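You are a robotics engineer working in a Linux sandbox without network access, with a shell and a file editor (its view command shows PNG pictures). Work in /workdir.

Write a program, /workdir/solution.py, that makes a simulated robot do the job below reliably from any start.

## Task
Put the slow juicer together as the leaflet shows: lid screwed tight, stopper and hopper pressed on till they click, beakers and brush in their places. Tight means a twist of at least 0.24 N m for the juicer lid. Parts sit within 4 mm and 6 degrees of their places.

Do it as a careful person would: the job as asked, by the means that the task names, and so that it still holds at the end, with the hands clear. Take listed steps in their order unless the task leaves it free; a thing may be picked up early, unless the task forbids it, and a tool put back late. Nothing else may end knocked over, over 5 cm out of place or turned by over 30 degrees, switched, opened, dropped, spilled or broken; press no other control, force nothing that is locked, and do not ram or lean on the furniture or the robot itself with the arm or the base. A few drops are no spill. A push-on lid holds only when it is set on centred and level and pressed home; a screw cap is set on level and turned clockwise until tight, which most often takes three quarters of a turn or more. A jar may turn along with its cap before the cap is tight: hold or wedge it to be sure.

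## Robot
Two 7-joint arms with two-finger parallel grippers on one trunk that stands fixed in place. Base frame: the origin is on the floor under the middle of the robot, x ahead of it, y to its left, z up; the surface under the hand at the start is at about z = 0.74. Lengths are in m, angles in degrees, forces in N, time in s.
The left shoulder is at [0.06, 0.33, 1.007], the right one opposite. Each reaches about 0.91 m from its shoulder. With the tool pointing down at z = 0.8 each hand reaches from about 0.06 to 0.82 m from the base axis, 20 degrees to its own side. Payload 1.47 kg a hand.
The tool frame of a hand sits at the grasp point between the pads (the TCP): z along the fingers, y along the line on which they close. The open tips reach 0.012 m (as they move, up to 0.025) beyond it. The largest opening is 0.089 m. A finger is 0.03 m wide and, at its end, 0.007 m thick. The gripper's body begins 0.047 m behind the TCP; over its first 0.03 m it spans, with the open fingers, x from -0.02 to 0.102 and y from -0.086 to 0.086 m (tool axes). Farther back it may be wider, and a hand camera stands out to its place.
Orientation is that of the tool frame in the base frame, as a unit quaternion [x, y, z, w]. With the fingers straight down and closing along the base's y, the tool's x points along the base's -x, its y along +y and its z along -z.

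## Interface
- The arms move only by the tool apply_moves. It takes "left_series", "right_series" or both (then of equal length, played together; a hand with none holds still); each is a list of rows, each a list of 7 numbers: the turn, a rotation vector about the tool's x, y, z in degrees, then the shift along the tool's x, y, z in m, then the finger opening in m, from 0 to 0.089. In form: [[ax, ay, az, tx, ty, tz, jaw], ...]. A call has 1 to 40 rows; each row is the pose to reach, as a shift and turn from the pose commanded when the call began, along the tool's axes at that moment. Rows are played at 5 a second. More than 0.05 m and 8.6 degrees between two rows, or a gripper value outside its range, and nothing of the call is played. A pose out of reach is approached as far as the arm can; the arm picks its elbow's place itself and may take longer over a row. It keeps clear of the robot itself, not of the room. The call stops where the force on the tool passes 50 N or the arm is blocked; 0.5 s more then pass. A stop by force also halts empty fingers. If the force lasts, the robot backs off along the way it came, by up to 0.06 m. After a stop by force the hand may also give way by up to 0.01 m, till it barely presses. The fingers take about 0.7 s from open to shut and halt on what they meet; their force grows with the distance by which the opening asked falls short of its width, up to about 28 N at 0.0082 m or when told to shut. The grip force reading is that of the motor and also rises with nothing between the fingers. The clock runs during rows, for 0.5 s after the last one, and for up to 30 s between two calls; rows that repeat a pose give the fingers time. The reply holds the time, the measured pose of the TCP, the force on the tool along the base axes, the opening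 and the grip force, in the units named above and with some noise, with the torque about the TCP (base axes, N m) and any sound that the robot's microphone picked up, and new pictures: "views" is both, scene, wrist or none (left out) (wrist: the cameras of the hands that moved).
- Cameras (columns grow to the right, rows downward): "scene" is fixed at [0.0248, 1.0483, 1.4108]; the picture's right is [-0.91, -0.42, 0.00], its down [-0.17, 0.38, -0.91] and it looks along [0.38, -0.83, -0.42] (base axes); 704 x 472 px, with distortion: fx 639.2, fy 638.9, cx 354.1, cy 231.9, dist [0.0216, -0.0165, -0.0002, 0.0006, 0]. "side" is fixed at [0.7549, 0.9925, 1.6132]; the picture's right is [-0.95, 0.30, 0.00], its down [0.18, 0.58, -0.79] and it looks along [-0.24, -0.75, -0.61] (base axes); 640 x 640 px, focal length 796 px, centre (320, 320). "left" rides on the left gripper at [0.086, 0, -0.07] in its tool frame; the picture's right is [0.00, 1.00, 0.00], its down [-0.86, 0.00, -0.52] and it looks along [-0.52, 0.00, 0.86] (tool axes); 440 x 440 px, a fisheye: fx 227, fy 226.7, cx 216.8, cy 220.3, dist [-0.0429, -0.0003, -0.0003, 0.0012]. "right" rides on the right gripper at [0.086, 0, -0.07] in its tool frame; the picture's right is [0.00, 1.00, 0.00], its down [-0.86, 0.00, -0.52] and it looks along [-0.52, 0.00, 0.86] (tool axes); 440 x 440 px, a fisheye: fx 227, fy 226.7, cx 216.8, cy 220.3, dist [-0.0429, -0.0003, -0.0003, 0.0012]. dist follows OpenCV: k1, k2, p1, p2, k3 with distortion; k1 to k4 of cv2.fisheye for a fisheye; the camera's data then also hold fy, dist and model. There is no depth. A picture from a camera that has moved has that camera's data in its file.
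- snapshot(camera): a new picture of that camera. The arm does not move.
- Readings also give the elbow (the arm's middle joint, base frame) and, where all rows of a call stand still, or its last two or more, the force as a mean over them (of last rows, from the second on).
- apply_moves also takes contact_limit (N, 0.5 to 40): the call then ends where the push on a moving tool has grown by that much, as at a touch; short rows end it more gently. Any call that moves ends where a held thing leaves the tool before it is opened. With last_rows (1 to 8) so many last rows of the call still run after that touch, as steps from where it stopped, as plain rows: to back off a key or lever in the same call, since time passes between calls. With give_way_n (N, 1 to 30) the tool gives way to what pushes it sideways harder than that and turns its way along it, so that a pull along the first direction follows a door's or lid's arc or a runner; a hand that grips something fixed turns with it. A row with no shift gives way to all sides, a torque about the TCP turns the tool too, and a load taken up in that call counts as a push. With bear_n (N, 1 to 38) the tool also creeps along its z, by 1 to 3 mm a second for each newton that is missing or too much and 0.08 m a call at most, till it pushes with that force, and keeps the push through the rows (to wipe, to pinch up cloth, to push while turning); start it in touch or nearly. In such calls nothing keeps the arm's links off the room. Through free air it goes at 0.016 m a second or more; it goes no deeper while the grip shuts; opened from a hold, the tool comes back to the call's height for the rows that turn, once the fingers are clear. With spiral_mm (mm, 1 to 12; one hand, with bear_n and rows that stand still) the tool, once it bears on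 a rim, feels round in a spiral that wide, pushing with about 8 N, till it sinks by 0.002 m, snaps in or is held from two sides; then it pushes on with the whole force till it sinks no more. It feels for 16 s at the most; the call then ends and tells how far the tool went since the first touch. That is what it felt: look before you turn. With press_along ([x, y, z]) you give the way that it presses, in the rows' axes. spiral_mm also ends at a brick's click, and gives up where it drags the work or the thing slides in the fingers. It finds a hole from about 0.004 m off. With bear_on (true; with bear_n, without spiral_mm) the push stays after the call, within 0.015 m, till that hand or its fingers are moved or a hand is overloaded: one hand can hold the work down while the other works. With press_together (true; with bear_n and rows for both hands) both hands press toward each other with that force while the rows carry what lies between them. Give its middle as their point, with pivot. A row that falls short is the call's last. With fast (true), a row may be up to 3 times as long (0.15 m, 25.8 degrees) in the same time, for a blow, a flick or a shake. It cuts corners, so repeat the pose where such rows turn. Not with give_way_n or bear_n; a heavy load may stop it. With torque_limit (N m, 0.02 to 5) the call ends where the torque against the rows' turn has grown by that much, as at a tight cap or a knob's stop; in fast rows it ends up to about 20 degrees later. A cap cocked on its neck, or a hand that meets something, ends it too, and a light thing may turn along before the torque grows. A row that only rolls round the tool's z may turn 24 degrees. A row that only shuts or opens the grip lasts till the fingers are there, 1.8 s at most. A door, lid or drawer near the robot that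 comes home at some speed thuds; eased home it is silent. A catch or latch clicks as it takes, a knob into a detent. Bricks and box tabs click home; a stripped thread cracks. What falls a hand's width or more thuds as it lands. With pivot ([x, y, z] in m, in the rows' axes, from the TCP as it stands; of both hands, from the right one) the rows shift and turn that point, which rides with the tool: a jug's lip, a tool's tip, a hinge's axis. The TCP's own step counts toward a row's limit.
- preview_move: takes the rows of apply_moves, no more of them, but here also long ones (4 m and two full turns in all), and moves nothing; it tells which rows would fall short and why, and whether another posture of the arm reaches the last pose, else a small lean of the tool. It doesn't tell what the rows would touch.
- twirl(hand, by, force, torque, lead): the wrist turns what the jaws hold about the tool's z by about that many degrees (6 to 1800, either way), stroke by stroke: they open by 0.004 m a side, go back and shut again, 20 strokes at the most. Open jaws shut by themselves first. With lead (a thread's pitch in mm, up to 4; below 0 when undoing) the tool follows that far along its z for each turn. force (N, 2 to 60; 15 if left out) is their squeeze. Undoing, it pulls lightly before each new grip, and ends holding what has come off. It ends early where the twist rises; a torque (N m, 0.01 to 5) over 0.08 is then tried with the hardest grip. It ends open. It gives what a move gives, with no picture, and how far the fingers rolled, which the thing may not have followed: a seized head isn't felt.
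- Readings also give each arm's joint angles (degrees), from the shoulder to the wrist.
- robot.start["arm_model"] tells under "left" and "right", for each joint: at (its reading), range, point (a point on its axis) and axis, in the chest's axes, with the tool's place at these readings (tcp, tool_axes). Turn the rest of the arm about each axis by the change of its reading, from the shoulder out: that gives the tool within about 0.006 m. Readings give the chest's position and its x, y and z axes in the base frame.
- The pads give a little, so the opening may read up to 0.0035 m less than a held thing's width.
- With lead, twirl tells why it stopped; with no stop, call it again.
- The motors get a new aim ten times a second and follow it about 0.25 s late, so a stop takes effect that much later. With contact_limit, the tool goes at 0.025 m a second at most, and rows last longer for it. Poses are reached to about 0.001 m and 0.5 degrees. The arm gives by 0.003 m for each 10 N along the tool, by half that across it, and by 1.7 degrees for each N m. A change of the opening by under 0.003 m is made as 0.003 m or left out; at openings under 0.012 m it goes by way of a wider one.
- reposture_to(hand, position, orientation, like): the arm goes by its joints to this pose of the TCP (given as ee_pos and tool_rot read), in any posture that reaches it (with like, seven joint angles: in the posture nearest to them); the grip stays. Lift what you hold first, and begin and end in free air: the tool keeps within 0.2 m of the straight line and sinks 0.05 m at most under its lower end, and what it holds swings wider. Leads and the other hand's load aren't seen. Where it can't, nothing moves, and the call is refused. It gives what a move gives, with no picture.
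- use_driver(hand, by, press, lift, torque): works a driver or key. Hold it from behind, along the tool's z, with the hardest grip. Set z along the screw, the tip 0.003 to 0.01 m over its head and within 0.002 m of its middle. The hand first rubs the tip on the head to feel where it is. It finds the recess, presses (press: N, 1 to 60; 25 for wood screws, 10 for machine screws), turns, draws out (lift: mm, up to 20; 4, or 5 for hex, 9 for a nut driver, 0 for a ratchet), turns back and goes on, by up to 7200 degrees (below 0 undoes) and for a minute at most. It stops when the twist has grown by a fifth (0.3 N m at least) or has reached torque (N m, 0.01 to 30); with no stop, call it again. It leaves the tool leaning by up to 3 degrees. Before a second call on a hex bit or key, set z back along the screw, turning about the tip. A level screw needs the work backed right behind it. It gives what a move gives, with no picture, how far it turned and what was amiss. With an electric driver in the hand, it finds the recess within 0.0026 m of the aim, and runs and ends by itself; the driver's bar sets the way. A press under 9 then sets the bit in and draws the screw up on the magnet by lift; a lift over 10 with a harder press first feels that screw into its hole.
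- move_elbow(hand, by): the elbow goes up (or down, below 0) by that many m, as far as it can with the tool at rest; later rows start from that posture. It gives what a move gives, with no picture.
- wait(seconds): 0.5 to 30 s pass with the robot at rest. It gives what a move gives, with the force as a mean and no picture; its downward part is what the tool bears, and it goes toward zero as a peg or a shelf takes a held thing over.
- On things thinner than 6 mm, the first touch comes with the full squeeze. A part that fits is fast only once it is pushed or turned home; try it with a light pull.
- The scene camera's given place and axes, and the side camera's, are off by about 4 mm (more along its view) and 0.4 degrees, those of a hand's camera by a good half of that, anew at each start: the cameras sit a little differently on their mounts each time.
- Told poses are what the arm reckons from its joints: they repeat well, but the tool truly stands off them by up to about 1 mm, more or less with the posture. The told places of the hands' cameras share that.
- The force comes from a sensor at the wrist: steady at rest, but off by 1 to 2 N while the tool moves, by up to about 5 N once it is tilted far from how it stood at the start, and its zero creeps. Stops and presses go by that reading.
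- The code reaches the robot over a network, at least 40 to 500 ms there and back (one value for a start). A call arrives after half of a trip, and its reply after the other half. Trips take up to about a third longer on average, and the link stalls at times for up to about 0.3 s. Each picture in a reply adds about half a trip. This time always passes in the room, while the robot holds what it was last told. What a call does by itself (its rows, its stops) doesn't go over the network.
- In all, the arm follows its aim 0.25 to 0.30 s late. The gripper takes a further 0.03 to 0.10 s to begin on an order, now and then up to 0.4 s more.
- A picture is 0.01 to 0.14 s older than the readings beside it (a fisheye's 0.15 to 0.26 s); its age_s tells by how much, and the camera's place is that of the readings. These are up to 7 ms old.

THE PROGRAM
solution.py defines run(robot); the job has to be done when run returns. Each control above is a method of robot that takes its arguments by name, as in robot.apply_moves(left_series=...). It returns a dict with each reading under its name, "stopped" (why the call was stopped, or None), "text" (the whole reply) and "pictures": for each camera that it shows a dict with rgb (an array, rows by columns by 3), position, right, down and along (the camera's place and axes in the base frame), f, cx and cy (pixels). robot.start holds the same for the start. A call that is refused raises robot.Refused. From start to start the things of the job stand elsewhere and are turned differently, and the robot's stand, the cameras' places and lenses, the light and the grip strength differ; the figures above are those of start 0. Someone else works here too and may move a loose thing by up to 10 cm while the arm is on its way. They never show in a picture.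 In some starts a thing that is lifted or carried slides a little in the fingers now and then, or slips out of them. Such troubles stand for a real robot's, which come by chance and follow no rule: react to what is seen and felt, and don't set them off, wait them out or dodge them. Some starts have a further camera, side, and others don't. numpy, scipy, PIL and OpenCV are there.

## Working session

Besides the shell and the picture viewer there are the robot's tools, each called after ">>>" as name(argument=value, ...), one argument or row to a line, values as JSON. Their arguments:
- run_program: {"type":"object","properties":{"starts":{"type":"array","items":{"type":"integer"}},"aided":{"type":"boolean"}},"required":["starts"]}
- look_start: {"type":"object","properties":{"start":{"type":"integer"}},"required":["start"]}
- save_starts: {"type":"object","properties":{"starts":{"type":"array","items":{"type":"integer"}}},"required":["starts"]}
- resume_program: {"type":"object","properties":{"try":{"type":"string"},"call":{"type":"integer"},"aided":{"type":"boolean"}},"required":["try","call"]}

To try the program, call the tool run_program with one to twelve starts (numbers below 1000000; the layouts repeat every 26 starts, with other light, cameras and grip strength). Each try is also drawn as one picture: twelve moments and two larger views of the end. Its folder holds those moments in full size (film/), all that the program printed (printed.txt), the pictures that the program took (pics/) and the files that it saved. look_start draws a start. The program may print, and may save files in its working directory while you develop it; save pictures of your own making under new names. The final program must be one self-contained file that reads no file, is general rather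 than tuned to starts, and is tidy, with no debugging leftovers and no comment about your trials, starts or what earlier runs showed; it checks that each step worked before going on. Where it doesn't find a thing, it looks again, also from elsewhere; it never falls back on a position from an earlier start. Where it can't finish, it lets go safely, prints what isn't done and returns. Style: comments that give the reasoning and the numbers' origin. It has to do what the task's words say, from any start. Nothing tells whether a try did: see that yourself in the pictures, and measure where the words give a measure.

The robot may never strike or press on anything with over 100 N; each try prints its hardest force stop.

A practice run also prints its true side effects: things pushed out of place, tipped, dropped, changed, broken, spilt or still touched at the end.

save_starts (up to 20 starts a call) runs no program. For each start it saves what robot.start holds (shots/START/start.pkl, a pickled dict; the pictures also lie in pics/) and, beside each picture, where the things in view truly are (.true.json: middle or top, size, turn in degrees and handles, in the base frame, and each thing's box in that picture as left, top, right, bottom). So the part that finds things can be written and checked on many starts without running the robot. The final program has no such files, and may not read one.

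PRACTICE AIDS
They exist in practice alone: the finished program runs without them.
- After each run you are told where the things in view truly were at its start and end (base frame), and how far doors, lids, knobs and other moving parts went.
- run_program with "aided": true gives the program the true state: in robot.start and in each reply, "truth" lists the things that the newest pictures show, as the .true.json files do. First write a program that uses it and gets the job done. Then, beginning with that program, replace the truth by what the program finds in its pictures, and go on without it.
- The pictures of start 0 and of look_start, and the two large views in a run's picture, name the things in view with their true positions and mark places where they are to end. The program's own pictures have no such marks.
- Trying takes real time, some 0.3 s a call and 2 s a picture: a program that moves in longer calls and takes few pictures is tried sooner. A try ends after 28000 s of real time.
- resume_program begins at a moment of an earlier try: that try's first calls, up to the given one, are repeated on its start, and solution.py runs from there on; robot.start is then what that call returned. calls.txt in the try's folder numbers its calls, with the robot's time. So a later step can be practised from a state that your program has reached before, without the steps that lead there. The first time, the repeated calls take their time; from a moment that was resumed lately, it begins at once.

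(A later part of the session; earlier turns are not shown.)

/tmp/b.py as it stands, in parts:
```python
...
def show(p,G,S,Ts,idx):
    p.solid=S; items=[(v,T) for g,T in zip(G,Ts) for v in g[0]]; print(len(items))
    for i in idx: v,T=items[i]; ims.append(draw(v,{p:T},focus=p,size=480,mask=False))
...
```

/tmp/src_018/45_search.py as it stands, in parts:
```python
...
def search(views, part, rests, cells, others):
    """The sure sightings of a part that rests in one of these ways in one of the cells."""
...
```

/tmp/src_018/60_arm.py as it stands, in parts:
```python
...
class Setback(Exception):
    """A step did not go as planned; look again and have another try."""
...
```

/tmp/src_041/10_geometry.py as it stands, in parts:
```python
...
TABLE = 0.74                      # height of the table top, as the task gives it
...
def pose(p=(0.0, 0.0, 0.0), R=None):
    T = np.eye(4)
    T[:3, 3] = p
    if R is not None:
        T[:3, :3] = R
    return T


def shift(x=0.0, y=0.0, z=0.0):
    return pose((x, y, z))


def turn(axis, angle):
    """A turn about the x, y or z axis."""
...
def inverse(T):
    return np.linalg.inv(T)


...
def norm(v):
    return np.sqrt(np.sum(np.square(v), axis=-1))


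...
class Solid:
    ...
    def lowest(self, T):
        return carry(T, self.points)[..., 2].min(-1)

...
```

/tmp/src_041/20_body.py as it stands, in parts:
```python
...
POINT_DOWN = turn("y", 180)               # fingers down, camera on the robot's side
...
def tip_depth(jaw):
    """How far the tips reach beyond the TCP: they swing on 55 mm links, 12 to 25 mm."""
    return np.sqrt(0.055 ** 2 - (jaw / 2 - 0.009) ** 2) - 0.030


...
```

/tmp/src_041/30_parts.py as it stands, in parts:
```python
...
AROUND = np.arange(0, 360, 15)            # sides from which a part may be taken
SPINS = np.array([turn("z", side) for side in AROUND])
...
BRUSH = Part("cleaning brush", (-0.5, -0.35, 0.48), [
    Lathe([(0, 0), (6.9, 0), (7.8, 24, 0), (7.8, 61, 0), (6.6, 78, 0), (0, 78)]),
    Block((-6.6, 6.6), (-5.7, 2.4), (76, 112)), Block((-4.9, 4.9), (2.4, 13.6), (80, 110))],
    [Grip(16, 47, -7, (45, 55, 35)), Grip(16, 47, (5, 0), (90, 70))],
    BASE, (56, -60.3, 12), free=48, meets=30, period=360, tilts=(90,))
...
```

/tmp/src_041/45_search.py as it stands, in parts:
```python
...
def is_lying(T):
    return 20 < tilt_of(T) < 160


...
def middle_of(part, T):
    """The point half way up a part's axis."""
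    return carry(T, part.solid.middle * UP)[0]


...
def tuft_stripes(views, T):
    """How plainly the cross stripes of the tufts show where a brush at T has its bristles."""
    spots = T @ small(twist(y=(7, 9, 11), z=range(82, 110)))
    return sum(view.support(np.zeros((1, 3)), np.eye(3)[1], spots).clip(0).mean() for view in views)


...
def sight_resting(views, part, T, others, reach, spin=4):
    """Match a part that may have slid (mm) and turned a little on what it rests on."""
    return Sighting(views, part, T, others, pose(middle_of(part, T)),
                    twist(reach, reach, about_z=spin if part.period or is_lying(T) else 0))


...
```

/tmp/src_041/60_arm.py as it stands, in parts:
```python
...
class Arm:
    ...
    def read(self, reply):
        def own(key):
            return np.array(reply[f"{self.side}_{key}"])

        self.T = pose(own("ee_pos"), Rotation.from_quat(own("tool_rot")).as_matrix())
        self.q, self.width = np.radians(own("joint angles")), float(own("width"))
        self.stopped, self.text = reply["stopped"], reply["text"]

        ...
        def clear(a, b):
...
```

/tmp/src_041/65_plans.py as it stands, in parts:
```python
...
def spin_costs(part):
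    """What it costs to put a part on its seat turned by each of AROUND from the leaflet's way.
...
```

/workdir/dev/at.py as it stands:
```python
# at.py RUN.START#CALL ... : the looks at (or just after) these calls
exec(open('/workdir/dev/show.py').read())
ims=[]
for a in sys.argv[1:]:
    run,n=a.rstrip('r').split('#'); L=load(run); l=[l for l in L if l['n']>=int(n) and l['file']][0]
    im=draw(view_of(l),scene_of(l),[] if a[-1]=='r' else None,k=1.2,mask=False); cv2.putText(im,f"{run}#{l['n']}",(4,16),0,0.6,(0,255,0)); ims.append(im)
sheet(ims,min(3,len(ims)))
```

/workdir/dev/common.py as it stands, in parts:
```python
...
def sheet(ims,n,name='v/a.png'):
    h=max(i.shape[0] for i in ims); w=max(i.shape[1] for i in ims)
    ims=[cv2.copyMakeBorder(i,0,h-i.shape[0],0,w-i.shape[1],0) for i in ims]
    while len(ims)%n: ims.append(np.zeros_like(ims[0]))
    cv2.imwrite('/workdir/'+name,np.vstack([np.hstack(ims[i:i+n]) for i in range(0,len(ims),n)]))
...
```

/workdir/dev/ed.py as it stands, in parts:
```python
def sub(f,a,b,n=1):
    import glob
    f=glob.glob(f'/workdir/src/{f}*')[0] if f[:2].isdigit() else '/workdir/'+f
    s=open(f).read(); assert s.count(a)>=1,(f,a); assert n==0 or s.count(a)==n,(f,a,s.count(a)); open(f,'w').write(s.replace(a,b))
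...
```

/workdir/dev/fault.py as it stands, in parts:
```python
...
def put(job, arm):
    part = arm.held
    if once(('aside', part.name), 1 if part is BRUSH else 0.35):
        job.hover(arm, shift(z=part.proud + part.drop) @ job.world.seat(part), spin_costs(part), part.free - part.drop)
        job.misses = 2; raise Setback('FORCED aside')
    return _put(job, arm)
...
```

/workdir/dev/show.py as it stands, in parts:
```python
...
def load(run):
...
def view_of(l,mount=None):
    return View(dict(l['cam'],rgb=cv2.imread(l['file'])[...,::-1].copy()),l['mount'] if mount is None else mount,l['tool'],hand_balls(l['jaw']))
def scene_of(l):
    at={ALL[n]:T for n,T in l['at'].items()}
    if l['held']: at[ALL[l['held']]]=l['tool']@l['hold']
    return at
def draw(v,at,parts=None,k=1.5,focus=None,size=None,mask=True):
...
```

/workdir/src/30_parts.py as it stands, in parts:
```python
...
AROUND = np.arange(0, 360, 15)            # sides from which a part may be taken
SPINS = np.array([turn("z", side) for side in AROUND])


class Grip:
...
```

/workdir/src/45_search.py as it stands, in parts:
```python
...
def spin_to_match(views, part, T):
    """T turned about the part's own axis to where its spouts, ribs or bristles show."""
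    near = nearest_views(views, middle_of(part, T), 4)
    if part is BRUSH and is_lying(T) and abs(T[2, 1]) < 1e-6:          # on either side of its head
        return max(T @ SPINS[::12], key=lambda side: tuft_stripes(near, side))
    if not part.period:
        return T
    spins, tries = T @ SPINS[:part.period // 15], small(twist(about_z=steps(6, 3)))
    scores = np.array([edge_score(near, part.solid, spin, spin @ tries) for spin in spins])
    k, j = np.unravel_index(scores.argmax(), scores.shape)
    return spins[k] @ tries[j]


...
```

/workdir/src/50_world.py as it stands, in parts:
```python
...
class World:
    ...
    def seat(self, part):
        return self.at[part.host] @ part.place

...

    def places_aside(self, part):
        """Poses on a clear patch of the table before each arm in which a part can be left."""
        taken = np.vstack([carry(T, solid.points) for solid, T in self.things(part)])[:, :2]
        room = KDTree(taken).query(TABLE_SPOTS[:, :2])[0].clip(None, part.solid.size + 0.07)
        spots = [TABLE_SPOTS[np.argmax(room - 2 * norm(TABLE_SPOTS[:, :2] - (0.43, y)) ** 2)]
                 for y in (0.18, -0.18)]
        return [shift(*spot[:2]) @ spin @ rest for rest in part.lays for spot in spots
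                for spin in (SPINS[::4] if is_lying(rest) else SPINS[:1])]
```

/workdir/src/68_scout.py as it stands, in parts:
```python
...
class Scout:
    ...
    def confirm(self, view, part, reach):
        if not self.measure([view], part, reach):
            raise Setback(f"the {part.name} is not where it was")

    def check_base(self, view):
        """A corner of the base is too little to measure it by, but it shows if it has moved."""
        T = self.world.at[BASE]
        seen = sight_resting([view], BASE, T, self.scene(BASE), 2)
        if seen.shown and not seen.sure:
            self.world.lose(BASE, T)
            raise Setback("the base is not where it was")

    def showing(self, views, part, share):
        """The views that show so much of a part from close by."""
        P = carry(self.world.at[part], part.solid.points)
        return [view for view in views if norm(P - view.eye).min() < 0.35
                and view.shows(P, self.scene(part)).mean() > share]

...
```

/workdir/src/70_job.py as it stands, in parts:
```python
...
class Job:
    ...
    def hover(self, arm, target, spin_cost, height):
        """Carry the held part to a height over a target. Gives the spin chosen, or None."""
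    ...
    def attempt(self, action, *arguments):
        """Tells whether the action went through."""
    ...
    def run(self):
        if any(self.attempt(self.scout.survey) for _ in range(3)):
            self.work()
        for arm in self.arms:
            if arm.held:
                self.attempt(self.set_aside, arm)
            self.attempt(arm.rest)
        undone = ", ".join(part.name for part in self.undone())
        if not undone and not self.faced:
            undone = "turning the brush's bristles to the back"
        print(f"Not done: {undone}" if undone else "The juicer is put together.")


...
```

```bash
cd /workdir && export OMP_NUM_THREADS=1 && ls runs | tail -8 && grep -n "brush" runs/047_start320/printed.txt | head -30 && python dev/at.py 47.320#291 47.320#291r 47.320#294
```

```text
046_start315
046_start316
046_start317
047_start315
047_start318
047_start319
047_start320
047_start323
39:  search <genexpr> cleaning brush c=[439.1 -76.8 747.8] yaw=67.5 tilt=90.0 | err=[ 1.1 -0.8 -0.2] tyaw=-20.0 ttilt=90 merit=1.46
40:  search <genexpr> cleaning brush c=[444.  -81.9 747.8] yaw=-118.5 tilt=90.0 | err=[ 6.  -5.9 -0.2] tyaw=-20.0 ttilt=90 merit=1.51
41:  search <genexpr> cleaning brush c=[439.1 -77.  747.8] yaw=67.5 tilt=90.0 | err=[ 1.1 -1.  -0.2] tyaw=-20.0 ttilt=90 merit=1.45
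42:  search <genexpr> cleaning brush c=[ 430.5 -111.   747.8] yaw=-107.6 tilt=90.0 | err=[ -7.5 -35.   -0.2] tyaw=-20.0 ttilt=90 merit=1.12
43:  search <genexpr> cleaning brush c=[440.7 -75.9 747.8] yaw=66.2 tilt=90.0 | err=[ 2.7  0.1 -0.2] tyaw=-20.0 ttilt=90 merit=1.38
44:  search <genexpr> cleaning brush c=[441.7 -76.8 747.8] yaw=65.1 tilt=90.0 | err=[ 3.7 -0.8 -0.2] tyaw=-20.0 ttilt=90 merit=1.35
57:  survey cleaning brush s=0.63 n=626 c=[443.5 -80.2 747.8] yaw=-115.5 tilt=90.0 | err=[ 5.5 -4.2 -0.2] tyaw=-20.0 ttilt=90
68:  review cleaning brush s=0.44 n=76 c=[443.2 -80.7 747.8] yaw=-112.4 tilt=90.0 | err=[ 5.2 -4.7 -0.2] tyaw=-20.0 ttilt=90
96:  review cleaning brush s=0.45 n=161 c=[446.8 -80.9 747.8] yaw=-114.7 tilt=90.0 | err=[ 8.8 -4.9 -0.2] tyaw=-20.0 ttilt=90
123:  review cleaning brush s=0.49 n=99 c=[443.9 -81.  747.8] yaw=-114.0 tilt=90.0 | err=[ 5.9 -5.  -0.2] tyaw=-20.0 ttilt=90
351:  review cleaning brush s=0.58 n=100 c=[443.7 -81.3 747.8] yaw=-114.2 tilt=90.0 | err=[ 5.7 -5.3 -0.2] tyaw=-20.0 ttilt=90
413:PLAN cleaning brush cost=8.7 right grip=0 pitch=45 0.2s
420:  confirm cleaning brush s=0.52 n=141 c=[444.7 -81.1 747.8] yaw=-114.6 tilt=90.0 | err=[ 6.7 -5.1 -0.2] tyaw=-20.0 ttilt=90
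423:  confirm cleaning brush s=0.48 n=187 c=[448.1 -81.6 747.8] yaw=-113.2 tilt=90.0 | err=[10.1 -5.6 -0.2] tyaw=-20.0 ttilt=90
430:  swung cleaning brush s=0.38 n=166 UNSURE c=[529.8 -92.9 855.4] yaw=13.5 tilt=1.0 | err=[-1.2  6.1  1.4] tyaw=14.0 ttilt=179 d=1.9
431:  swung cleaning brush s=0.51 n=94 c=[528.  -93.6 866.5] yaw=13.7 tilt=54.0 | err=[-3.   5.4 12.5] tyaw=14.0 ttilt=179 d=1.9
432:  swung cleaning brush s=0.46 n=115 c=[529.1 -93.  863.6] yaw=14.2 tilt=36.3 | err=[-1.9  6.   9.6] tyaw=14.0 ttilt=179 d=1.2
433:  swung cleaning brush s=0.44 n=137 c=[530.7 -93.2 859.6] yaw=11.7 tilt=17.8 | err=[-0.3  5.8  5.6] tyaw=14.0 ttilt=179 d=2.5
434:  swung cleaning brush s=0.31 n=170 UNSURE c=[528.6 -93.4 852.6] yaw=14.5 tilt=18.2 | err=[-2.4  5.6 -1.4] tyaw=14.0 ttilt=179 d=1.8
435:  swung cleaning brush s=0.29 n=153 UNSURE c=[526.9 -92.1 858.9] yaw=8.6 tilt=27.5 | err=[-4.1  6.9  4.9] tyaw=14.0 ttilt=179 d=9.6
436:  swung cleaning brush s=0.28 n=147 UNSURE c=[523.5 -92.9 860. ] yaw=9.8 tilt=39.7 | err=[-7.5  6.1  6. ] tyaw=14.0 ttilt=179 d=10.8
438:Setback: the cleaning brush sits askew in the fingers
439:Setback: the cleaning brush sits askew in the fingers
440:Setback: no way to set the cleaning brush down
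441:Setback: no way to set the cleaning brush down
442:Setback: no way to set the cleaning brush down
443:Setback: no way to set the cleaning brush down
444:Setback: no way to set the cleaning brush down
445:Setback: no way to set the cleaning brush down
446:Setback: no way to set the cleaning brush down
```

View /workdir/v/a.png

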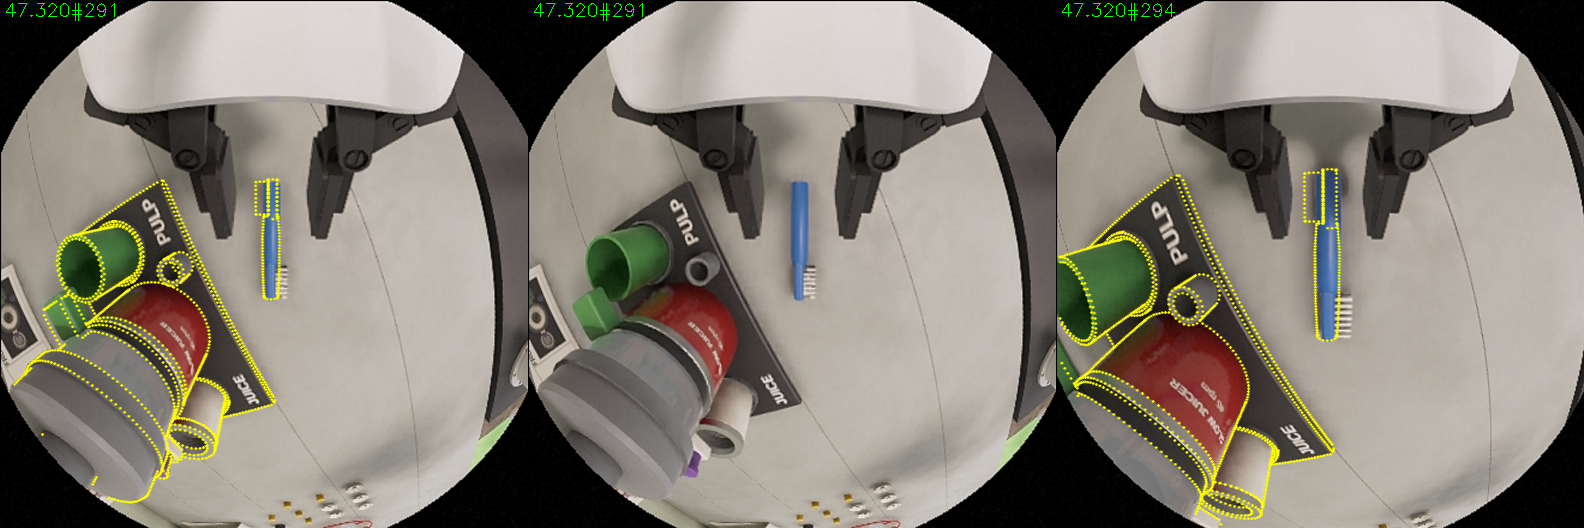

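```bash
cd /workdir && export OMP_NUM_THREADS=1 && ls runs/*/log.pkl | wc -l && nproc && cat > dev/bt.py <<'EOF'
# bt.py : tuft stripes of the four ways round, in close views of the lying brush
exec(open('/workdir/dev/show.py').read())
from multiprocessing import Pool
OVER=shift(z=BRUSH.solid.height)@turn("x",180)
def one(d):
    m=re.search(r'(\d+)_start(\d+)',d); run=f"{int(m[1])}.{m[2]}"; out=[]
    try: L=load(run)
    except Exception as e: return []
    for l in L:
        if not l.get('file') or l['held'] or 'cleaning brush' not in l['at']: continue
        at=scene_of(l); T=at[BRUSH]
        if not is_lying(T): continue
        eye=np.array(l['cam']['position']); dist=norm(middle_of(BRUSH,T)-eye)
        if dist>0.3 or l['jaw']>0.05: continue
        v=view_of(l); others=[(p.solid,X) for p,X in at.items() if p is not BRUSH]
        s=sight_resting([v],BRUSH,T,others,6)
        if not s.sure: continue
        ways=[s.T@e@sd for e in (np.eye(4),OVER) for sd in SPINS[::12]]
        st=[tuft_stripes([v],w) for w in ways]
        out.append(f"{run}#{l['n']} d={dist:.2f} s={s.score:.2f} n={s.count} "+' '.join(f'{x:.2f}' for x in st)+(' <<<' if max(st[1:])>st[0]-0.05 else ''))
    return out
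if __name__=='__main__':
    ds=sorted(glob.glob('/workdir/runs/0[234]*/log.pkl'))
    with Pool(4) as p:
        for o in p.imap(one,ds):
            for x in o: print(x)
EOF
timeout 550 python dev/bt.py > /tmp/bt.txt 2>&1; wc -l /tmp/bt.txt; grep "<<<" /tmp/bt.txt; awk '{print $5}' /tmp/bt.txt | sort -n | awk '{a[NR]=$1} END{print a[1],a[int(NR*0.05)],a[int(NR*0.25)],a[int(NR/2)],a[NR]}'; tail -12 /tmp/bt.txt
```

```text
86
1
244 /tmp/bt.txt
21.9#146 d=0.29 s=0.55 n=89 0.03 0.00 0.00 0.00 <<<
22.17#143 d=0.23 s=0.44 n=90 0.06 0.02 0.00 0.00 <<<
29.26#494 d=0.29 s=0.62 n=94 0.00 0.02 0.16 0.00 <<<
29.28#236 d=0.30 s=0.73 n=86 0.00 0.02 0.04 0.00 <<<
29.40#919 d=0.29 s=0.73 n=72 0.09 0.06 0.00 0.00 <<<
34.149#814 d=0.21 s=0.67 n=141 0.14 0.06 0.11 0.00 <<<
34.149#817 d=0.16 s=0.63 n=181 0.34 0.19 0.38 0.00 <<<
36.149#334 d=0.17 s=0.73 n=45 0.00 0.00 0.00 0.03 <<<
40.248#626 d=0.25 s=0.60 n=113 0.00 0.43 0.00 0.00 <<<
40.248#629 d=0.17 s=0.57 n=163 0.00 0.37 0.00 0.00 <<<
45.349#291 d=0.28 s=0.73 n=43 0.00 0.00 0.00 0.00 <<<
47.320#291 d=0.25 s=0.52 n=141 0.02 0.00 0.37 0.01 <<<
47.320#294 d=0.17 s=0.48 n=187 0.00 0.01 0.55 0.03 <<<
0.00 0.09 0.36 0.67 0.90
47.315#296 d=0.20 s=0.73 n=161 0.84 0.01 0.01 0.03
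47.315#299 d=0.16 s=0.63 n=207 0.74 0.01 0.14 0.14
47.318#146 d=0.28 s=0.73 n=109 0.64 0.00 0.03 0.00
47.318#188 d=0.26 s=0.68 n=113 0.21 0.06 0.00 0.00
47.318#329 d=0.25 s=0.56 n=143 0.18 0.01 0.00 0.00
47.318#332 d=0.17 s=0.58 n=192 0.07 0.00 0.01 0.01
47.319#425 d=0.24 s=0.63 n=150 0.85 0.04 0.00 0.00
47.319#428 d=0.17 s=0.63 n=202 0.85 0.01 0.01 0.01
47.320#291 d=0.25 s=0.52 n=141 0.02 0.00 0.37 0.01 <<<
47.320#294 d=0.17 s=0.48 n=187 0.00 0.01 0.55 0.03 <<<
47.323#347 d=0.21 s=0.73 n=156 0.58 0.00 0.07 0.01
47.323#350 d=0.16 s=0.64 n=198 0.69 0.00 0.02 0.06
```

```bash
cd /workdir && export OMP_NUM_THREADS=1 && cat > dev/bz.py <<'EOF'
exec(open('/workdir/dev/show.py').read())
ims=[]
for a in sys.argv[1:]:
    run,n=a.split('#'); L=load(run); l=[l for l in L if l['n']>=int(n) and l['file']][0]
    im=draw(view_of(l),scene_of(l),[BRUSH],focus=BRUSH,size=330,mask=False); cv2.putText(im,f"{run}#{l['n']}",(4,16),0,0.6,(0,255,0)); ims.append(im)
sheet(ims,min(4,len(ims)))
EOF
python dev/bz.py 34.149#817 40.248#629 29.26#494 47.318#332 22.17#143 36.149#334 47.318#329 47.319#428; awk '$5<0.25 && $2<"d=0.20"' /tmp/bt.txt
```

```text
36.149#334 d=0.17 s=0.73 n=45 0.00 0.00 0.00 0.03 <<<
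40.248#629 d=0.17 s=0.57 n=163 0.00 0.37 0.00 0.00 <<<
40.248#662 d=0.17 s=0.65 n=178 0.24 0.15 0.01 0.00
47.318#332 d=0.17 s=0.58 n=192 0.07 0.00 0.01 0.01
47.320#294 d=0.17 s=0.48 n=187 0.00 0.01 0.55 0.03 <<<
```

View /workdir/v/a.png

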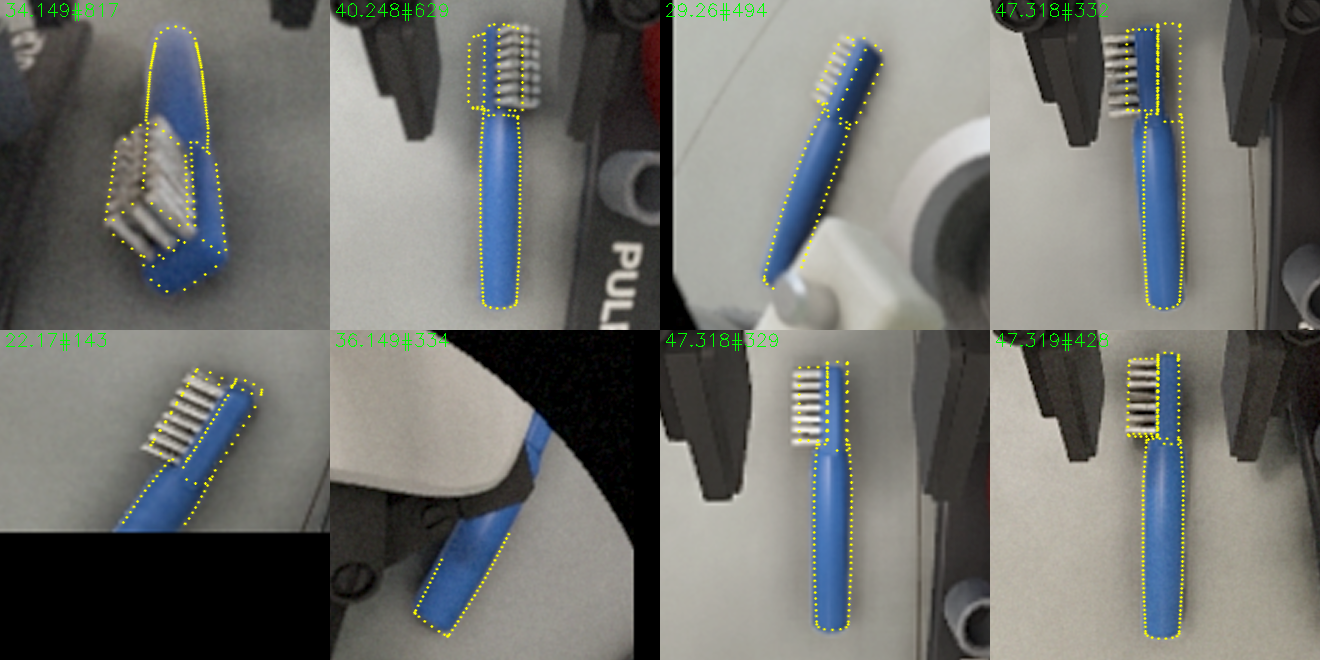

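```bash
cd /workdir && export OMP_NUM_THREADS=1 && grep -E "survey|mount|calib|confirm|Setback" runs/047_start318/printed.txt | cut -c1-170 | head -70
```

```text
  survey base s=0.79 n=4761 c=[603.3 -28.2 814.5] yaw=-93.0 tilt=0.0 | err=[ 0.3 -1.2 -0.5] tyaw=-93.0 ttilt=0
  survey juicing bowl s=0.70 n=1667 c=[573.7 268.4 771. ] yaw=-98.4 tilt=0.0 | err=[ 0.7 -1.6  0. ] tyaw=-99.0 ttilt=0
  survey wiper frame s=0.76 n=1962 c=[ 559.2 -323.4  770.5] yaw=60.7 tilt=0.0 | err=[ 0.2 -0.4  0.5] tyaw=61.0 ttilt=0
  survey pulp beaker s=0.83 n=717 c=[ 403.8 -254.9  775. ] yaw=-16.4 tilt=0.0 | err=[ 0.8 -0.9  0. ] tyaw=-39.0 ttilt=0
  survey strainer cone s=0.75 n=944 c=[ 381.2 -120.5  775.5] yaw=-6.8 tilt=0.0 | err=[ 1.2 -0.5  0.5] tyaw=82.0 ttilt=0
  survey juicer lid s=0.64 n=729 c=[ 709.1 -417.6  787.5] yaw=1.8 tilt=0.0 | err=[ 0.1 -0.6  0.5] tyaw=1.0 ttilt=0
  survey juicer hopper s=0.76 n=844 c=[724.3 187.3 761. ] yaw=0.8 tilt=0.0 | err=[ 1.3 -1.7  0. ] tyaw=97.0 ttilt=0
  survey auger s=0.56 n=583 c=[742.9 -99.5 782. ] yaw=-109.2 tilt=0.0 | err=[-0.1  0.5  0. ] tyaw=-84.0 ttilt=0
  survey juice beaker s=0.76 n=682 c=[421.3 134.8 775. ] yaw=-2.6 tilt=0.0 | err=[ 0.3 -1.2  0. ] tyaw=-96.0 ttilt=0
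  survey food pusher s=0.72 n=351 c=[ 752.9 -237.7  788. ] yaw=0.2 tilt=0.0 | err=[ 0.9 -0.7  0. ] tyaw=79.0 ttilt=0
  survey foam sieve s=0.78 n=611 c=[369.5  27.9 753.5] yaw=2.6 tilt=0.0 | err=[ 0.5 -1.1  0.5] tyaw=-7.0 ttilt=0
  survey cleaning brush s=0.74 n=733 c=[476.6 -34.1 747.8] yaw=89.3 tilt=90.0 | err=[ 0.6 -1.1 -0.2] tyaw=3.0 ttilt=90
  survey spout stopper s=0.67 n=156 c=[764.6 -16.7 750.5] yaw=-0.0 tilt=0.0 | err=[ 0.6 -0.7 -0.5] tyaw=172.0 ttilt=0
  confirm juice beaker s=0.96 n=203 c=[421.8 136.4 775. ] yaw=-2.6 tilt=0.0 | err=[0.8 0.4 0. ] tyaw=-96.0 ttilt=0
  confirm base s=0.76 n=415 c=[603.4 -27.7 814.5] yaw=-93.0 tilt=0.0 | err=[ 0.4 -0.7 -0.5] tyaw=-93.0 ttilt=0
  confirm pulp beaker s=0.85 n=203 c=[ 403.7 -254.5  775. ] yaw=-16.4 tilt=0.0 | err=[ 0.7 -0.5  0. ] tyaw=-39.0 ttilt=0
  confirm base s=0.69 n=633 c=[603.5 -27.4 814.5] yaw=-93.0 tilt=0.0 | err=[ 0.5 -0.4 -0.5] tyaw=-93.0 ttilt=0
  confirm foam sieve s=0.79 n=144 c=[369.8  28.7 753.5] yaw=2.6 tilt=0.0 | err=[ 0.8 -0.3  0.5] tyaw=-7.0 ttilt=0
  confirm foam sieve s=0.82 n=184 c=[369.8  28.6 753.5] yaw=2.6 tilt=0.0 | err=[ 0.8 -0.4  0.5] tyaw=-7.0 ttilt=0
  confirm juice beaker s=0.89 n=152 c=[609.1  67.6 787. ] yaw=-18.0 tilt=0.0 | err=[ 1.1 -0.4  0. ] tyaw=-111.0 ttilt=0
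  confirm juicing bowl s=0.71 n=455 c=[573.7 268.2 771. ] yaw=-98.6 tilt=0.0 | err=[ 0.7 -1.8  0. ] tyaw=-99.0 ttilt=0
  confirm juicing bowl s=0.72 n=503 c=[573.5 268.2 771. ] yaw=-98.7 tilt=0.0 | err=[ 0.5 -1.8  0. ] tyaw=-99.0 ttilt=0
  confirm base s=0.62 n=507 c=[603.  -29.8 814.5] yaw=-93.2 tilt=0.0 | err=[-0.  -2.8 -0.5] tyaw=-93.0 ttilt=0
  confirm spout stopper s=0.86 n=16 c=[764.3 -17.6 750.5] yaw=-0.0 tilt=0.0 | err=[ 0.3 -1.6 -0.5] tyaw=172.0 ttilt=0
  confirm spout stopper s=0.87 n=24 c=[763.7 -17.7 750.5] yaw=-0.0 tilt=0.0 | err=[-0.3 -1.7 -0.5] tyaw=172.0 ttilt=0
  confirm juicing bowl s=0.78 n=403 c=[613.4 -28.1 876. ] yaw=-92.9 tilt=0.0 | err=[ 0.4 -2.1  0. ] tyaw=-93.0 ttilt=0
  confirm wiper frame s=0.85 n=547 c=[ 559.  -323.   770.5] yaw=60.3 tilt=0.0 | err=[-0.  -0.   0.5] tyaw=61.0 ttilt=0
Setback: the fingers missed the wiper frame
  confirm wiper frame s=0.12 n=551 UNSURE c=[ 566.5 -300.3  770.5] yaw=57.0 tilt=0.0 | err=[ 28.5 -46.3   0.5] tyaw=61.0 ttilt=0
Setback: the wiper frame is not where it was
  confirm wiper frame s=0.80 n=547 c=[ 538.  -253.8  770.5] yaw=61.7 tilt=0.0 | err=[0.  0.2 0.5] tyaw=61.0 ttilt=0
  confirm juicing bowl s=0.74 n=317 c=[614.4 -25.9 876. ] yaw=-92.3 tilt=0.0 | err=[0.4 0.1 0. ] tyaw=-93.0 ttilt=0
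  confirm strainer cone s=0.75 n=311 c=[ 381.  -120.8  775.5] yaw=-6.8 tilt=0.0 | err=[ 1.  -0.8  0.5] tyaw=82.0 ttilt=0
  confirm base s=0.70 n=260 c=[603.4 -28.  814.5] yaw=-93.0 tilt=0.0 | err=[ 0.4 -1.  -0.5] tyaw=-93.0 ttilt=0
  confirm auger s=0.59 n=150 c=[743. -99. 782.] yaw=-101.7 tilt=0.0 | err=[-0.  1.  0.] tyaw=-84.0 ttilt=0
  confirm base s=0.60 n=236 c=[603.7 -27.7 814.5] yaw=-93.0 tilt=0.0 | err=[ 0.7 -0.7 -0.5] tyaw=-93.0 ttilt=0
  confirm juicer lid s=0.65 n=320 c=[ 709.  -417.6  787.5] yaw=1.8 tilt=0.0 | err=[ 0.  -0.6  0.5] tyaw=1.0 ttilt=0
  confirm juicing bowl s=0.75 n=178 c=[614.4 -25.7 876. ] yaw=-92.2 tilt=0.0 | err=[0.4 0.3 0. ] tyaw=-93.0 ttilt=0
  confirm juicer lid s=0.76 n=312 c=[604.5 -26.8 946.8] yaw=27.8 tilt=0.0 | err=[ 0.5  0.2 -0.2] tyaw=27.0 ttilt=0
  confirm juicer hopper s=0.77 n=249 c=[723.7 186.9 761. ] yaw=0.8 tilt=0.0 | err=[ 0.7 -2.1  0. ] tyaw=97.0 ttilt=0
  confirm juicer hopper s=0.74 n=319 c=[723.5 186.4 761. ] yaw=0.8 tilt=0.0 | err=[ 0.5 -2.6  0. ] tyaw=97.0 ttilt=0
  confirm juicer lid s=0.66 n=236 c=[604.3 -29.2 944.8] yaw=27.8 tilt=0.0 | err=[ 0.3 -2.2  0.8] tyaw=-153.0 ttilt=0
  confirm juicer hopper s=0.82 n=275 c=[ 605.1  -27.4 1000.5] yaw=-2.2 tilt=0.0 | err=[ 1.1 -0.4  0.5] tyaw=94.0 ttilt=0
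  confirm food pusher s=0.86 n=81 c=[ 752.2 -238.   788. ] yaw=0.2 tilt=0.0 | err=[ 0.2 -1.   0. ] tyaw=79.0 ttilt=0
  confirm juicer hopper s=0.69 n=132 c=[604.7 -27.1 999. ] yaw=-2.2 tilt=0.0 | err=[ 0.7 -0.1  0. ] tyaw=93.0 ttilt=0
  confirm cleaning brush s=0.56 n=143 c=[479.2 -33.9 747.8] yaw=84.0 tilt=90.0 | err=[ 3.2 -0.9 -0.2] tyaw=3.0 ttilt=90
  confirm cleaning brush s=0.58 n=192 c=[479.6 -35.1 747.8] yaw=83.9 tilt=90.0 | err=[ 3.6 -2.1 -0.2] tyaw=3.0 ttilt=90
  confirm base s=0.68 n=575 c=[603.9 -28.5 814.5] yaw=-93.1 tilt=0.0 | err=[ 0.9 -1.5 -0.5] tyaw=-93.0 ttilt=0
Setback: the cleaning brush does not go down
  confirm base s=0.71 n=576 c=[604.4 -27.7 814.5] yaw=-92.9 tilt=0.0 | err=[ 1.4 -0.7 -0.5] tyaw=-93.0 ttilt=0
  confirm base s=0.65 n=582 c=[604.4 -28.3 814.5] yaw=-93.0 tilt=0.0 | err=[ 1.4 -1.3 -0.5] tyaw=-93.0 ttilt=0
  confirm base s=0.71 n=549 c=[604.6 -27.5 814.5] yaw=-92.9 tilt=0.0 | err=[ 1.6 -0.5 -0.5] tyaw=-93.0 ttilt=0
```

```bash
cd /workdir && export OMP_NUM_THREADS=1 && cp -r src /tmp/src_047 && cat dev/ed.py && cat > /tmp/e.py <<'EOF'
exec(open('/workdir/dev/ed.py').read())
sub('68','''            raise Setback(f"the {part.name} is not where it was")

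    def check_base''','''            raise Setback(f"the {part.name} is not where it was")
        if part is BRUSH:
            self.check_bristles(view)

    def check_bristles(self, view):
        """From afar the brush looks much the same any way round; from close by its tufts tell."""
        T = self.world.at[BRUSH]
        about = pose(middle_of(BRUSH, T))
        ways = [about @ end @ inverse(about) @ T @ side for end, side in product(HALVES, HALVES)]
        stripes = [tuft_stripes([view], way) for way in ways]
        if max(stripes) > stripes[0] + 0.25:          # tufts give 0.3 to 0.9, clutter up to 0.2
            self.world.at[BRUSH] = ways[np.argmax(stripes)]
            raise Setback("the brush lies another way round")

    def check_base''')
sub('30','''SPINS = np.array([turn("z", side) for side in AROUND])
''','''SPINS = np.array([turn("z", side) for side in AROUND])
HALVES = SPINS[::12]                      # no turn, and half a turn
''')
sub('45','T @ SPINS[::12]','T @ HALVES')
sub('50','''    def places_aside(self, part):
''','''    def places_aside(self, part, *more_lays):
''')
sub('50','''        return [shift(*spot[:2]) @ spin @ rest for rest in part.lays for spot in spots
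                for spin in (SPINS[::4] if is_lying(rest) else SPINS[:1])]''','''        return [shift(*spot[:2]) @ spin @ rest for rest in (*part.lays, *more_lays)
                for spot in spots for spin in (SPINS[::4] if is_lying(rest) else SPINS[:1])]''')
sub('70','''        part = arm.held
        for place in (*places, *self.world.places_aside(part)):
''','''        """Lay the held part down as it would rest, or else as it hangs from an upright hand."""
        part, hanging = arm.held, POINT_DOWN @ arm.hold
        hanging = shift(z=TABLE + max(tip_depth(0), -part.solid.lowest(hanging))) @ hanging
        for place in (*places, *self.world.places_aside(part, hanging)):
''')
sub('70','''        for arm in self.arms:
            if arm.held:
                self.attempt(self.set_aside, arm)
            self.attempt(arm.rest)
''','''        for arm in 3 * self.arms:
            if arm.held:
                self.attempt(self.set_aside, arm)
        for arm in self.arms:
            self.attempt(arm.rest)
''')
EOF
python /tmp/e.py; cat dev/fault.py; cat dev/build.sh; cat src/60_arm.py
```

```text
def sub(f,a,b,n=1):
    import glob
    f=glob.glob(f'/workdir/src/{f}*')[0] if f[:2].isdigit() else '/workdir/'+f
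    s=open(f).read(); assert s.count(a)>=1,(f,a); assert n==0 or s.count(a)==n,(f,a,s.count(a)); open(f,'w').write(s.replace(a,b))
def span(f,a,z,b):
    """replace from the start of a up to (not including) z"""
    import glob
    f=glob.glob(f'/workdir/src/{f}*')[0] if f[:2].isdigit() else '/workdir/'+f
    s=open(f).read(); assert s.count(a)==1,(f,a,s.count(a)); i=s.index(a); j=s.index(z,i+1) if z else len(s); open(f,'w').write(s[:i]+b+s[j:])

# ===== DEV: false alarms, to exercise the rarely run paths =====
_rng = np.random.default_rng(); _done = set()
def once(key, p):
    if key in _done: return False
    _done.add(key); hit = _rng.random() < p
    if hit: print('FAULT', key)
    return hit
_put = Job.put
def put(job, arm):
    part = arm.held
    if once(('aside', part.name), 1 if part is BRUSH else 0.35):
        job.hover(arm, shift(z=part.proud + part.drop) @ job.world.seat(part), spin_costs(part), part.free - part.drop)
        job.misses = 2; raise Setback('FORCED aside')
    return _put(job, arm)
Job.put = put
_confirm = Scout.confirm
def confirm(s, view, part, reach):
    if once(('lose', part.name, sys._getframe(1).f_code.co_name, next((a.held.name for a in s.arms if a.held), '')), 0.13):
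        s.world.lose(part, s.world.at[part]); raise Setback(f'FORCED loss of {part.name}')
    return _confirm(s, view, part, reach)
Scout.confirm = confirm
_check = Scout.check_place
def check_place(s, views, part, T):
    if once(('unseen', part.name, sys._getframe(1).f_code.co_name), 0.1):
        s.world.lose(part, T); raise Setback(f'FORCED unseen {part.name}')
    return _check(s, views, part, T)
Scout.check_place = check_place
_screw = Job.screw_lid
def screw_lid(job):
    arm = _screw(job)
    if once('cocked', 0.5):
        job.world.fitted.discard(LID); raise Setback('FORCED cocked lid')
    return arm
Job.screw_lid = screw_lid
#!/bin/sh
# build.sh [dev [extra.py]]
cd /workdir; cat src/*.py > solution.py
if [ "$1" = dev ]; then cat dev/hooks.py $2 >> solution.py; fi
python -c "import solution"; rm -rf __pycache__


# ---------------------------------------------------------------------------
# One arm: its calls to the robot, and the planning of its ways
# ---------------------------------------------------------------------------

# Loose parts may be moved unseen, so hands travel above the tallest of them, which is 96 mm.
CRUISE = TABLE + 0.115


def underside(tools, balls):
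    return (carry(tools, balls[:, :3])[..., 2] - balls[:, 3]).min(-1)


def aloft(tools, balls):
    """The tool poses, raised as far as it takes for all the balls to be at cruising height."""
    raised = tools.copy()
    raised[..., 2, 3] += np.maximum(0, CRUISE - underside(tools, balls))
    return raised


def ball_gap(middles, radii, others, other_radii):
    """The least gap between two sets of balls, for each of n postures."""
    squares = (np.sum(middles ** 2, -1)[..., None] + np.sum(others ** 2, -1)[..., None, :]
               - 2 * middles @ np.swapaxes(others, -1, -2))
    return (np.sqrt(np.abs(squares)) - radii[:, None] - other_radii).min((-1, -2))


class Arm:
    def __init__(self, robot, side, world):
        self.robot, self.side, self.world = robot, side, world
        self.chain = Chain(robot.start, side)
        self.inward = -np.sign(self.chain.shoulder[1])
        self.column = self.chain.shoulder - np.outer([0.0, 0.07, 0.14, 0.21], UP)
        self.other = None
        self.mount = np.zeros(6)
        self.jaw = OPEN
        self.held = self.grip = None      # the part in the fingers, and how it was taken
        self.hold = None                  # its pose in the tool frame
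        self.clicked = False
        self.read(robot.start)
        self.aim = self.T                 # the pose from which the next rows count
        # At rest the hand hangs close before its own shoulder, clear of the other arm's work.
        rest = pose(self.chain.shoulder + [0.24, 0, 0.04]) @ turn("z", 180) @ POINT_DOWN
        self.resting = self.chain.postures(rest[None], np.radians([10 * self.inward]))[0][0]

    # -- calls

    def read(self, reply):
        def own(key):
            return np.array(reply[f"{self.side}_{key}"])

        self.T = pose(own("ee_pos"), Rotation.from_quat(own("tool_rot")).as_matrix())
        self.q, self.width = np.radians(own("joint angles")), float(own("width"))
        self.stopped, self.text = reply["stopped"], reply["text"]

    def call(self, control, aim, **arguments):
        """One call to the robot. aim is the pose that it commands if nothing stops it, if known."""
        self.read(getattr(self.robot, control)(**arguments))
        # Rows count from the commanded pose, which the reading lags by up to 1 mm.
        arrived = aim is not None and not self.stopped and apart(self.T, aim)[0] < 4 * MM
        self.aim = aim if arrived else self.T
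        self.clicked |= bool(re.search("heard:.*(snap|click)", self.text))
        if self.held and (self.width < self.grip.width / 3 or "left the tool" in self.text):
            lost, self.held = self.held, None
            self.world.lose(lost, standing(*middle_of(lost, self.T @ self.hold)[:2]))
            raise Setback(f"the {lost.name} slipped out of the fingers")

    def play(self, poses, **options):
        rows = inverse(self.aim) @ np.array(poses)
        spins = Rotation.from_matrix(rows[:, :3, :3]).as_rotvec(degrees=True)
        series = np.c_[spins, rows[:, :3, 3], np.full(len(rows), self.jaw)].tolist()
        self.call("apply_moves", None if "bear_n" in options else poses[-1],
                  **{f"{self.side}_series": series}, **options)

    def line(self, A, B, step):
        distance, angle = apart(A, B)
        count = int(max(distance / step, angle / 6)) + 1
        return [between(A, B, (k + 1) / count) for k in range(count)]

    def move(self, *goals, step=0.02, **options):
        """Straight from goal to goal, a step a row. Tells whether nothing stopped it."""
        poses = [T for A, B in zip((self.aim, *goals), goals) for T in self.line(A, B, step)]
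        for first in range(0, len(poses), 40):
            self.play(poses[first:first + 40], **options)
            if self.stopped:
                return False
        return True

    def bear_down(self, newtons, **options):
        """Press straight down for a second, however the tool leans."""
        down = -self.aim[2, :3]
        self.play([self.aim] * 5, bear_n=newtons, press_along=down.tolist(), **options)

    def set_jaw(self, jaw):
        if jaw != self.jaw:
            self.jaw = jaw
            self.play([self.aim])

    def wait(self):
        self.call("wait", self.aim, seconds=0.5)

    def look(self):
        self.wait()                       # a picture is up to 0.26 s older than its readings
        picture = self.robot.snapshot(camera=self.side)["pictures"][self.side]
        return View(picture, self.mount, self.T, hand_balls(self.width))

    # -- clearance

    def balls(self):
        """Balls over the hand and what it holds, in the tool frame."""
        balls = hand_balls(self.width)
        if self.held:
            load = carry(self.hold, self.held.solid.points)
            balls = np.vstack([balls, np.c_[load, np.full(len(load), 2 * MM)]])
        return balls

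    def body(self, q):
        """Middles and radii of a few balls over the whole arm, for the other one to avoid."""
        tools, points, axes = self.chain.forward(q[None])
        links, radii = self.chain.link_balls(points, axes)
        return (np.vstack([links[0], self.column, carry(tools[0], HAND_HULL[:, :3])]),
                np.r_[radii, [COLUMN] * len(self.column), HAND_HULL[:, 3]])

    def gaps(self, q, other, balls=None):
        """Clearances (n x k) of postures from the robot and, for links and balls, from the room."""
        tools, points, axes = self.chain.forward(q)
        links, radii = self.chain.link_balls(points, axes)
        sizes = HAND_HULL if balls is None else balls
        hand = carry(tools, sizes[:, :3])
        gaps = [self.world.gaps(links, radii).min(1),
                ball_gap(links, radii, *other) - 0.02,
                ball_gap(hand, sizes[:, 3], *other) - 0.02,
                ball_gap(hand, sizes[:, 3], links[:, :4], radii[:4]) - 0.01,
                ball_gap(hand, sizes[:, 3], self.column, COLUMN) - 0.01]
        if balls is not None:
            gaps += [self.world.hand_gap(tools, balls), underside(tools, balls) - (CRUISE - 0.035)]
        return np.column_stack(gaps)

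    # -- planning

    def follow(self, q, paths, other=None):
        """The cost of following each path of tool poses (n x m) from each posture.

        It grows with tightness and stretch, and is infinite where the arm cannot follow.
        The other arm is at rest, unless its posture is given.
        """
        other = self.other.body(self.other.resting if other is None else other)
        able, gap, bend = True, AMPLE, np.inf
        for goals in np.swapaxes(paths, 0, 1):
            q, reached = self.chain.solve(q, goals, rounds=7)
            able = able & reached & self.chain.easy(q)
            gap, bend = np.minimum(gap, self.gaps(q, other).min(1)), np.minimum(bend, q[:, 3])
        stretch = np.maximum(0, (60 - np.degrees(bend)) / 12) ** 2
        return np.where(able & (gap > 4 * MM), 3 * (1 - gap / AMPLE) + stretch, np.inf)

    def reach(self, paths, cost, other=None):
        """For each path, the best posture to begin it in, and its cost added to the one given."""
        swivels = self.inward * np.array([10.0, 30.0, 55.0, -15.0])
        costs = np.full((len(paths), len(swivels)), np.inf)
        firsts = np.zeros((*costs.shape, 7))
        path, choice = np.nonzero(np.isfinite(cost)[:, None] & (costs > 0))
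        if len(path):
            swivel = np.radians(swivels[choice])
            firsts[path, choice], able = self.chain.postures(paths[path, 0], swivel)
            path, choice = path[able], choice[able]
        if len(path):
            costs[path, choice] = (cost[path] + 0.15 * choice
                                   + self.follow(firsts[path, choice], paths[path], other))
        return firsts[np.arange(len(paths)), costs.argmin(1)], costs.min(1)

    def detours(self, q):
        """Postures above q, and drawn in from it toward the shoulder or the table's middle."""
        tool = self.chain.forward(q[None])[0][0]
        lures = (0, (0.0, 0.04, 0.14)), ([0.33, 0.2 * self.inward, 0], (0.08, 0.2))
        pulls = [far * unit((self.chain.shoulder + toward - tool[:3, 3]) * [1, 1, 0])
                 for toward, fars in lures for far in fars]
        goals = np.array([pose(rise * UP + pull) @ tool
                          for rise in (0.0, 0.05, 0.12, 0.2, 0.3) for pull in pulls])[1:]
        found, reached = self.chain.solve(np.tile(q, (len(goals), 1)), goals, rounds=14)
        return found[reached]

    def wriggles(self, q):
        """Postures scattered round q, for a corner from which no plain detour leads."""
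        return q + np.random.default_rng(0).normal(0, 0.35, (80, 7))

    def legs(self, a, b):
        """The postures that part the way from a to b into calls of reposture_to.

        Each stays well within what that control allows, so it has no cause to go another way.
        """
        path = self.chain.forward(np.linspace(a, b, 15))[0][:, :3, 3]
        if (norm(path - np.linspace(path[0], path[-1], 15)).max() < 0.13
                and path[:, 2].min() > path[[0, -1], 2].min() - 0.03):
            return [b]
        return self.legs(a, (a + b) / 2) + self.legs((a + b) / 2, b)

    def route(self, goal, stops):
        """The quickest clear way to a posture, if any: the postures to pass, joint by joint."""
        other, balls = self.other.body(self.other.q), self.balls()
        roomy = self.chain.easy(stops) & (self.gaps(stops, other, balls) > 0).all(1)
        nodes = np.vstack([self.q, goal, stops[roomy]])
        ends = self.chain.forward(nodes[:2])[0][:, :3, 3]
        at_ends = self.gaps(nodes[:2], other, balls).clip(None, 0.012) - 3 * MM

        @cache
        def clear(a, b):
            length = np.abs(nodes[b] - nodes[a]) @ LEVERS
            q = np.linspace(nodes[a], nodes[b], int(length / 0.02) + 3)
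            path = self.chain.forward(q)[0][:, :3, 3]
            # Close to a tight end the way may be as tight; farther off it keeps 2 cm.
            need = np.min(at_ends + 0.1 * norm(path[:, None] - ends)[..., None], 1)
            return all((self.gaps(q[k::3], other, balls) >= need[k::3].clip(None, 0.02)).all()
                       for k in range(3))

        moves = np.abs(nodes[:, None] - nodes)
        seconds = 1.2 + moves.max(2) / 0.9 + 0.2 * norm(moves)    # 1.2 s a call, 0.9 rad a second
        while (before := dijkstra(seconds, indices=1, return_predecessors=True)[1])[0] >= 0:
            way = [0]
            while way[-1] != 1:
                way.append(before[way[-1]])
            blocked = next(((a, b) for a, b in zip(way, way[1:]) if not clear(a, b)), None)
            if not blocked:
                return [q for a, b in zip(way, way[1:]) for q in self.legs(nodes[a], nodes[b])]
            seconds[blocked] = seconds[blocked[::-1]] = np.inf
        return []

    def rise(self):
        """Straight up to cruising height, or as near to it as the arm has reach and room for."""
        way = np.linspace(self.aim, aloft(self.aim, self.balls()), 8)
        q, reached = self.chain.solve(np.tile(self.q, (len(way), 1)), way, rounds=12)
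        clear = self.gaps(q, self.other.body(self.other.q)).min(1) > 0
        high = way[max(np.flatnonzero(reached & clear & self.chain.easy(q)), default=0)]
        if high[2, 3] > self.aim[2, 3] + 8 * MM:
            self.move(high)

    def swing(self, q, halvings=3):
        """One leg of a route. The robot keeps wider margins, and refuses fewer short legs."""
        tool = self.chain.forward(q[None])[0][0]
        try:
            self.call("reposture_to", tool, hand=self.side, position=tool[:3, 3].tolist(),
                      orientation=Rotation.from_matrix(tool[:3, :3]).as_quat().tolist(),
                      like=np.degrees(q).tolist())
        except self.robot.Refused:
            if halvings:
                self.swing((self.q + q) / 2, halvings - 1)
                self.swing(q, halvings - 1)
            else:
                self.move(tool, contact_limit=5)
        if self.stopped or apart(self.T, tool)[0] > 0.01:
            raise Setback(f"the {self.side} arm was held up on its way")

    def travel(self, goal):
        """Tells whether there was a way to the posture."""
        if np.abs(goal - self.q).max() < np.radians(2):
            return True
        self.rise()
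        stops = np.vstack([self.detours(self.q), self.detours(goal)])
        way = (self.route(goal, stops)
               or self.route(goal, np.vstack([stops, self.wriggles(self.q), self.wriggles(goal)])))
        for q in way:
            self.swing(q)
        return bool(way)

    def rest(self):
        if not self.travel(self.resting):
            raise Setback(f"the {self.side} arm has no clear way back")
```

```bash
cd /workdir && export OMP_NUM_THREADS=1 && cat > dev/fault2.py <<'EOF'

# ===== DEV: brush believed the wrong way round; parts laid down the last-resort way =====
_rng = np.random.default_rng(); _done = set(); _only = []
_survey = Scout.survey
def survey(s):
    _survey(s)
    T = s.world.at[BRUSH]; about = pose(middle_of(BRUSH, T)); k = _rng.integers(2)
    s.world.at[BRUSH] = about @ HALVES[1] @ inverse(about) @ T @ HALVES[k]; print('FAULT flipped', k)
Scout.survey = survey
_put = Job.put
def put(job, arm):
    part = arm.held
    if part not in _done:
        _done.add(part)
        if part is BRUSH or _rng.random() < 0.25:
            job.hover(arm, shift(z=part.proud + part.drop) @ job.world.seat(part), spin_costs(part), part.free - part.drop)
            _only.append(1); job.misses = 2; raise Setback(f'FORCED dump of {part.name}')
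    return _put(job, arm)
Job.put = put
_places = World.places_aside
def places_aside(w, part, *more):
    if not (more and _only): return _places(w, part, *more)
    _only.clear(); lays, part.lays = part.lays, []
    try: return _places(w, part, *more)
    finally: part.lays = lays
World.places_aside = places_aside
EOF
dev/build.sh dev dev/fault2.py
```

```text
(no output)
```

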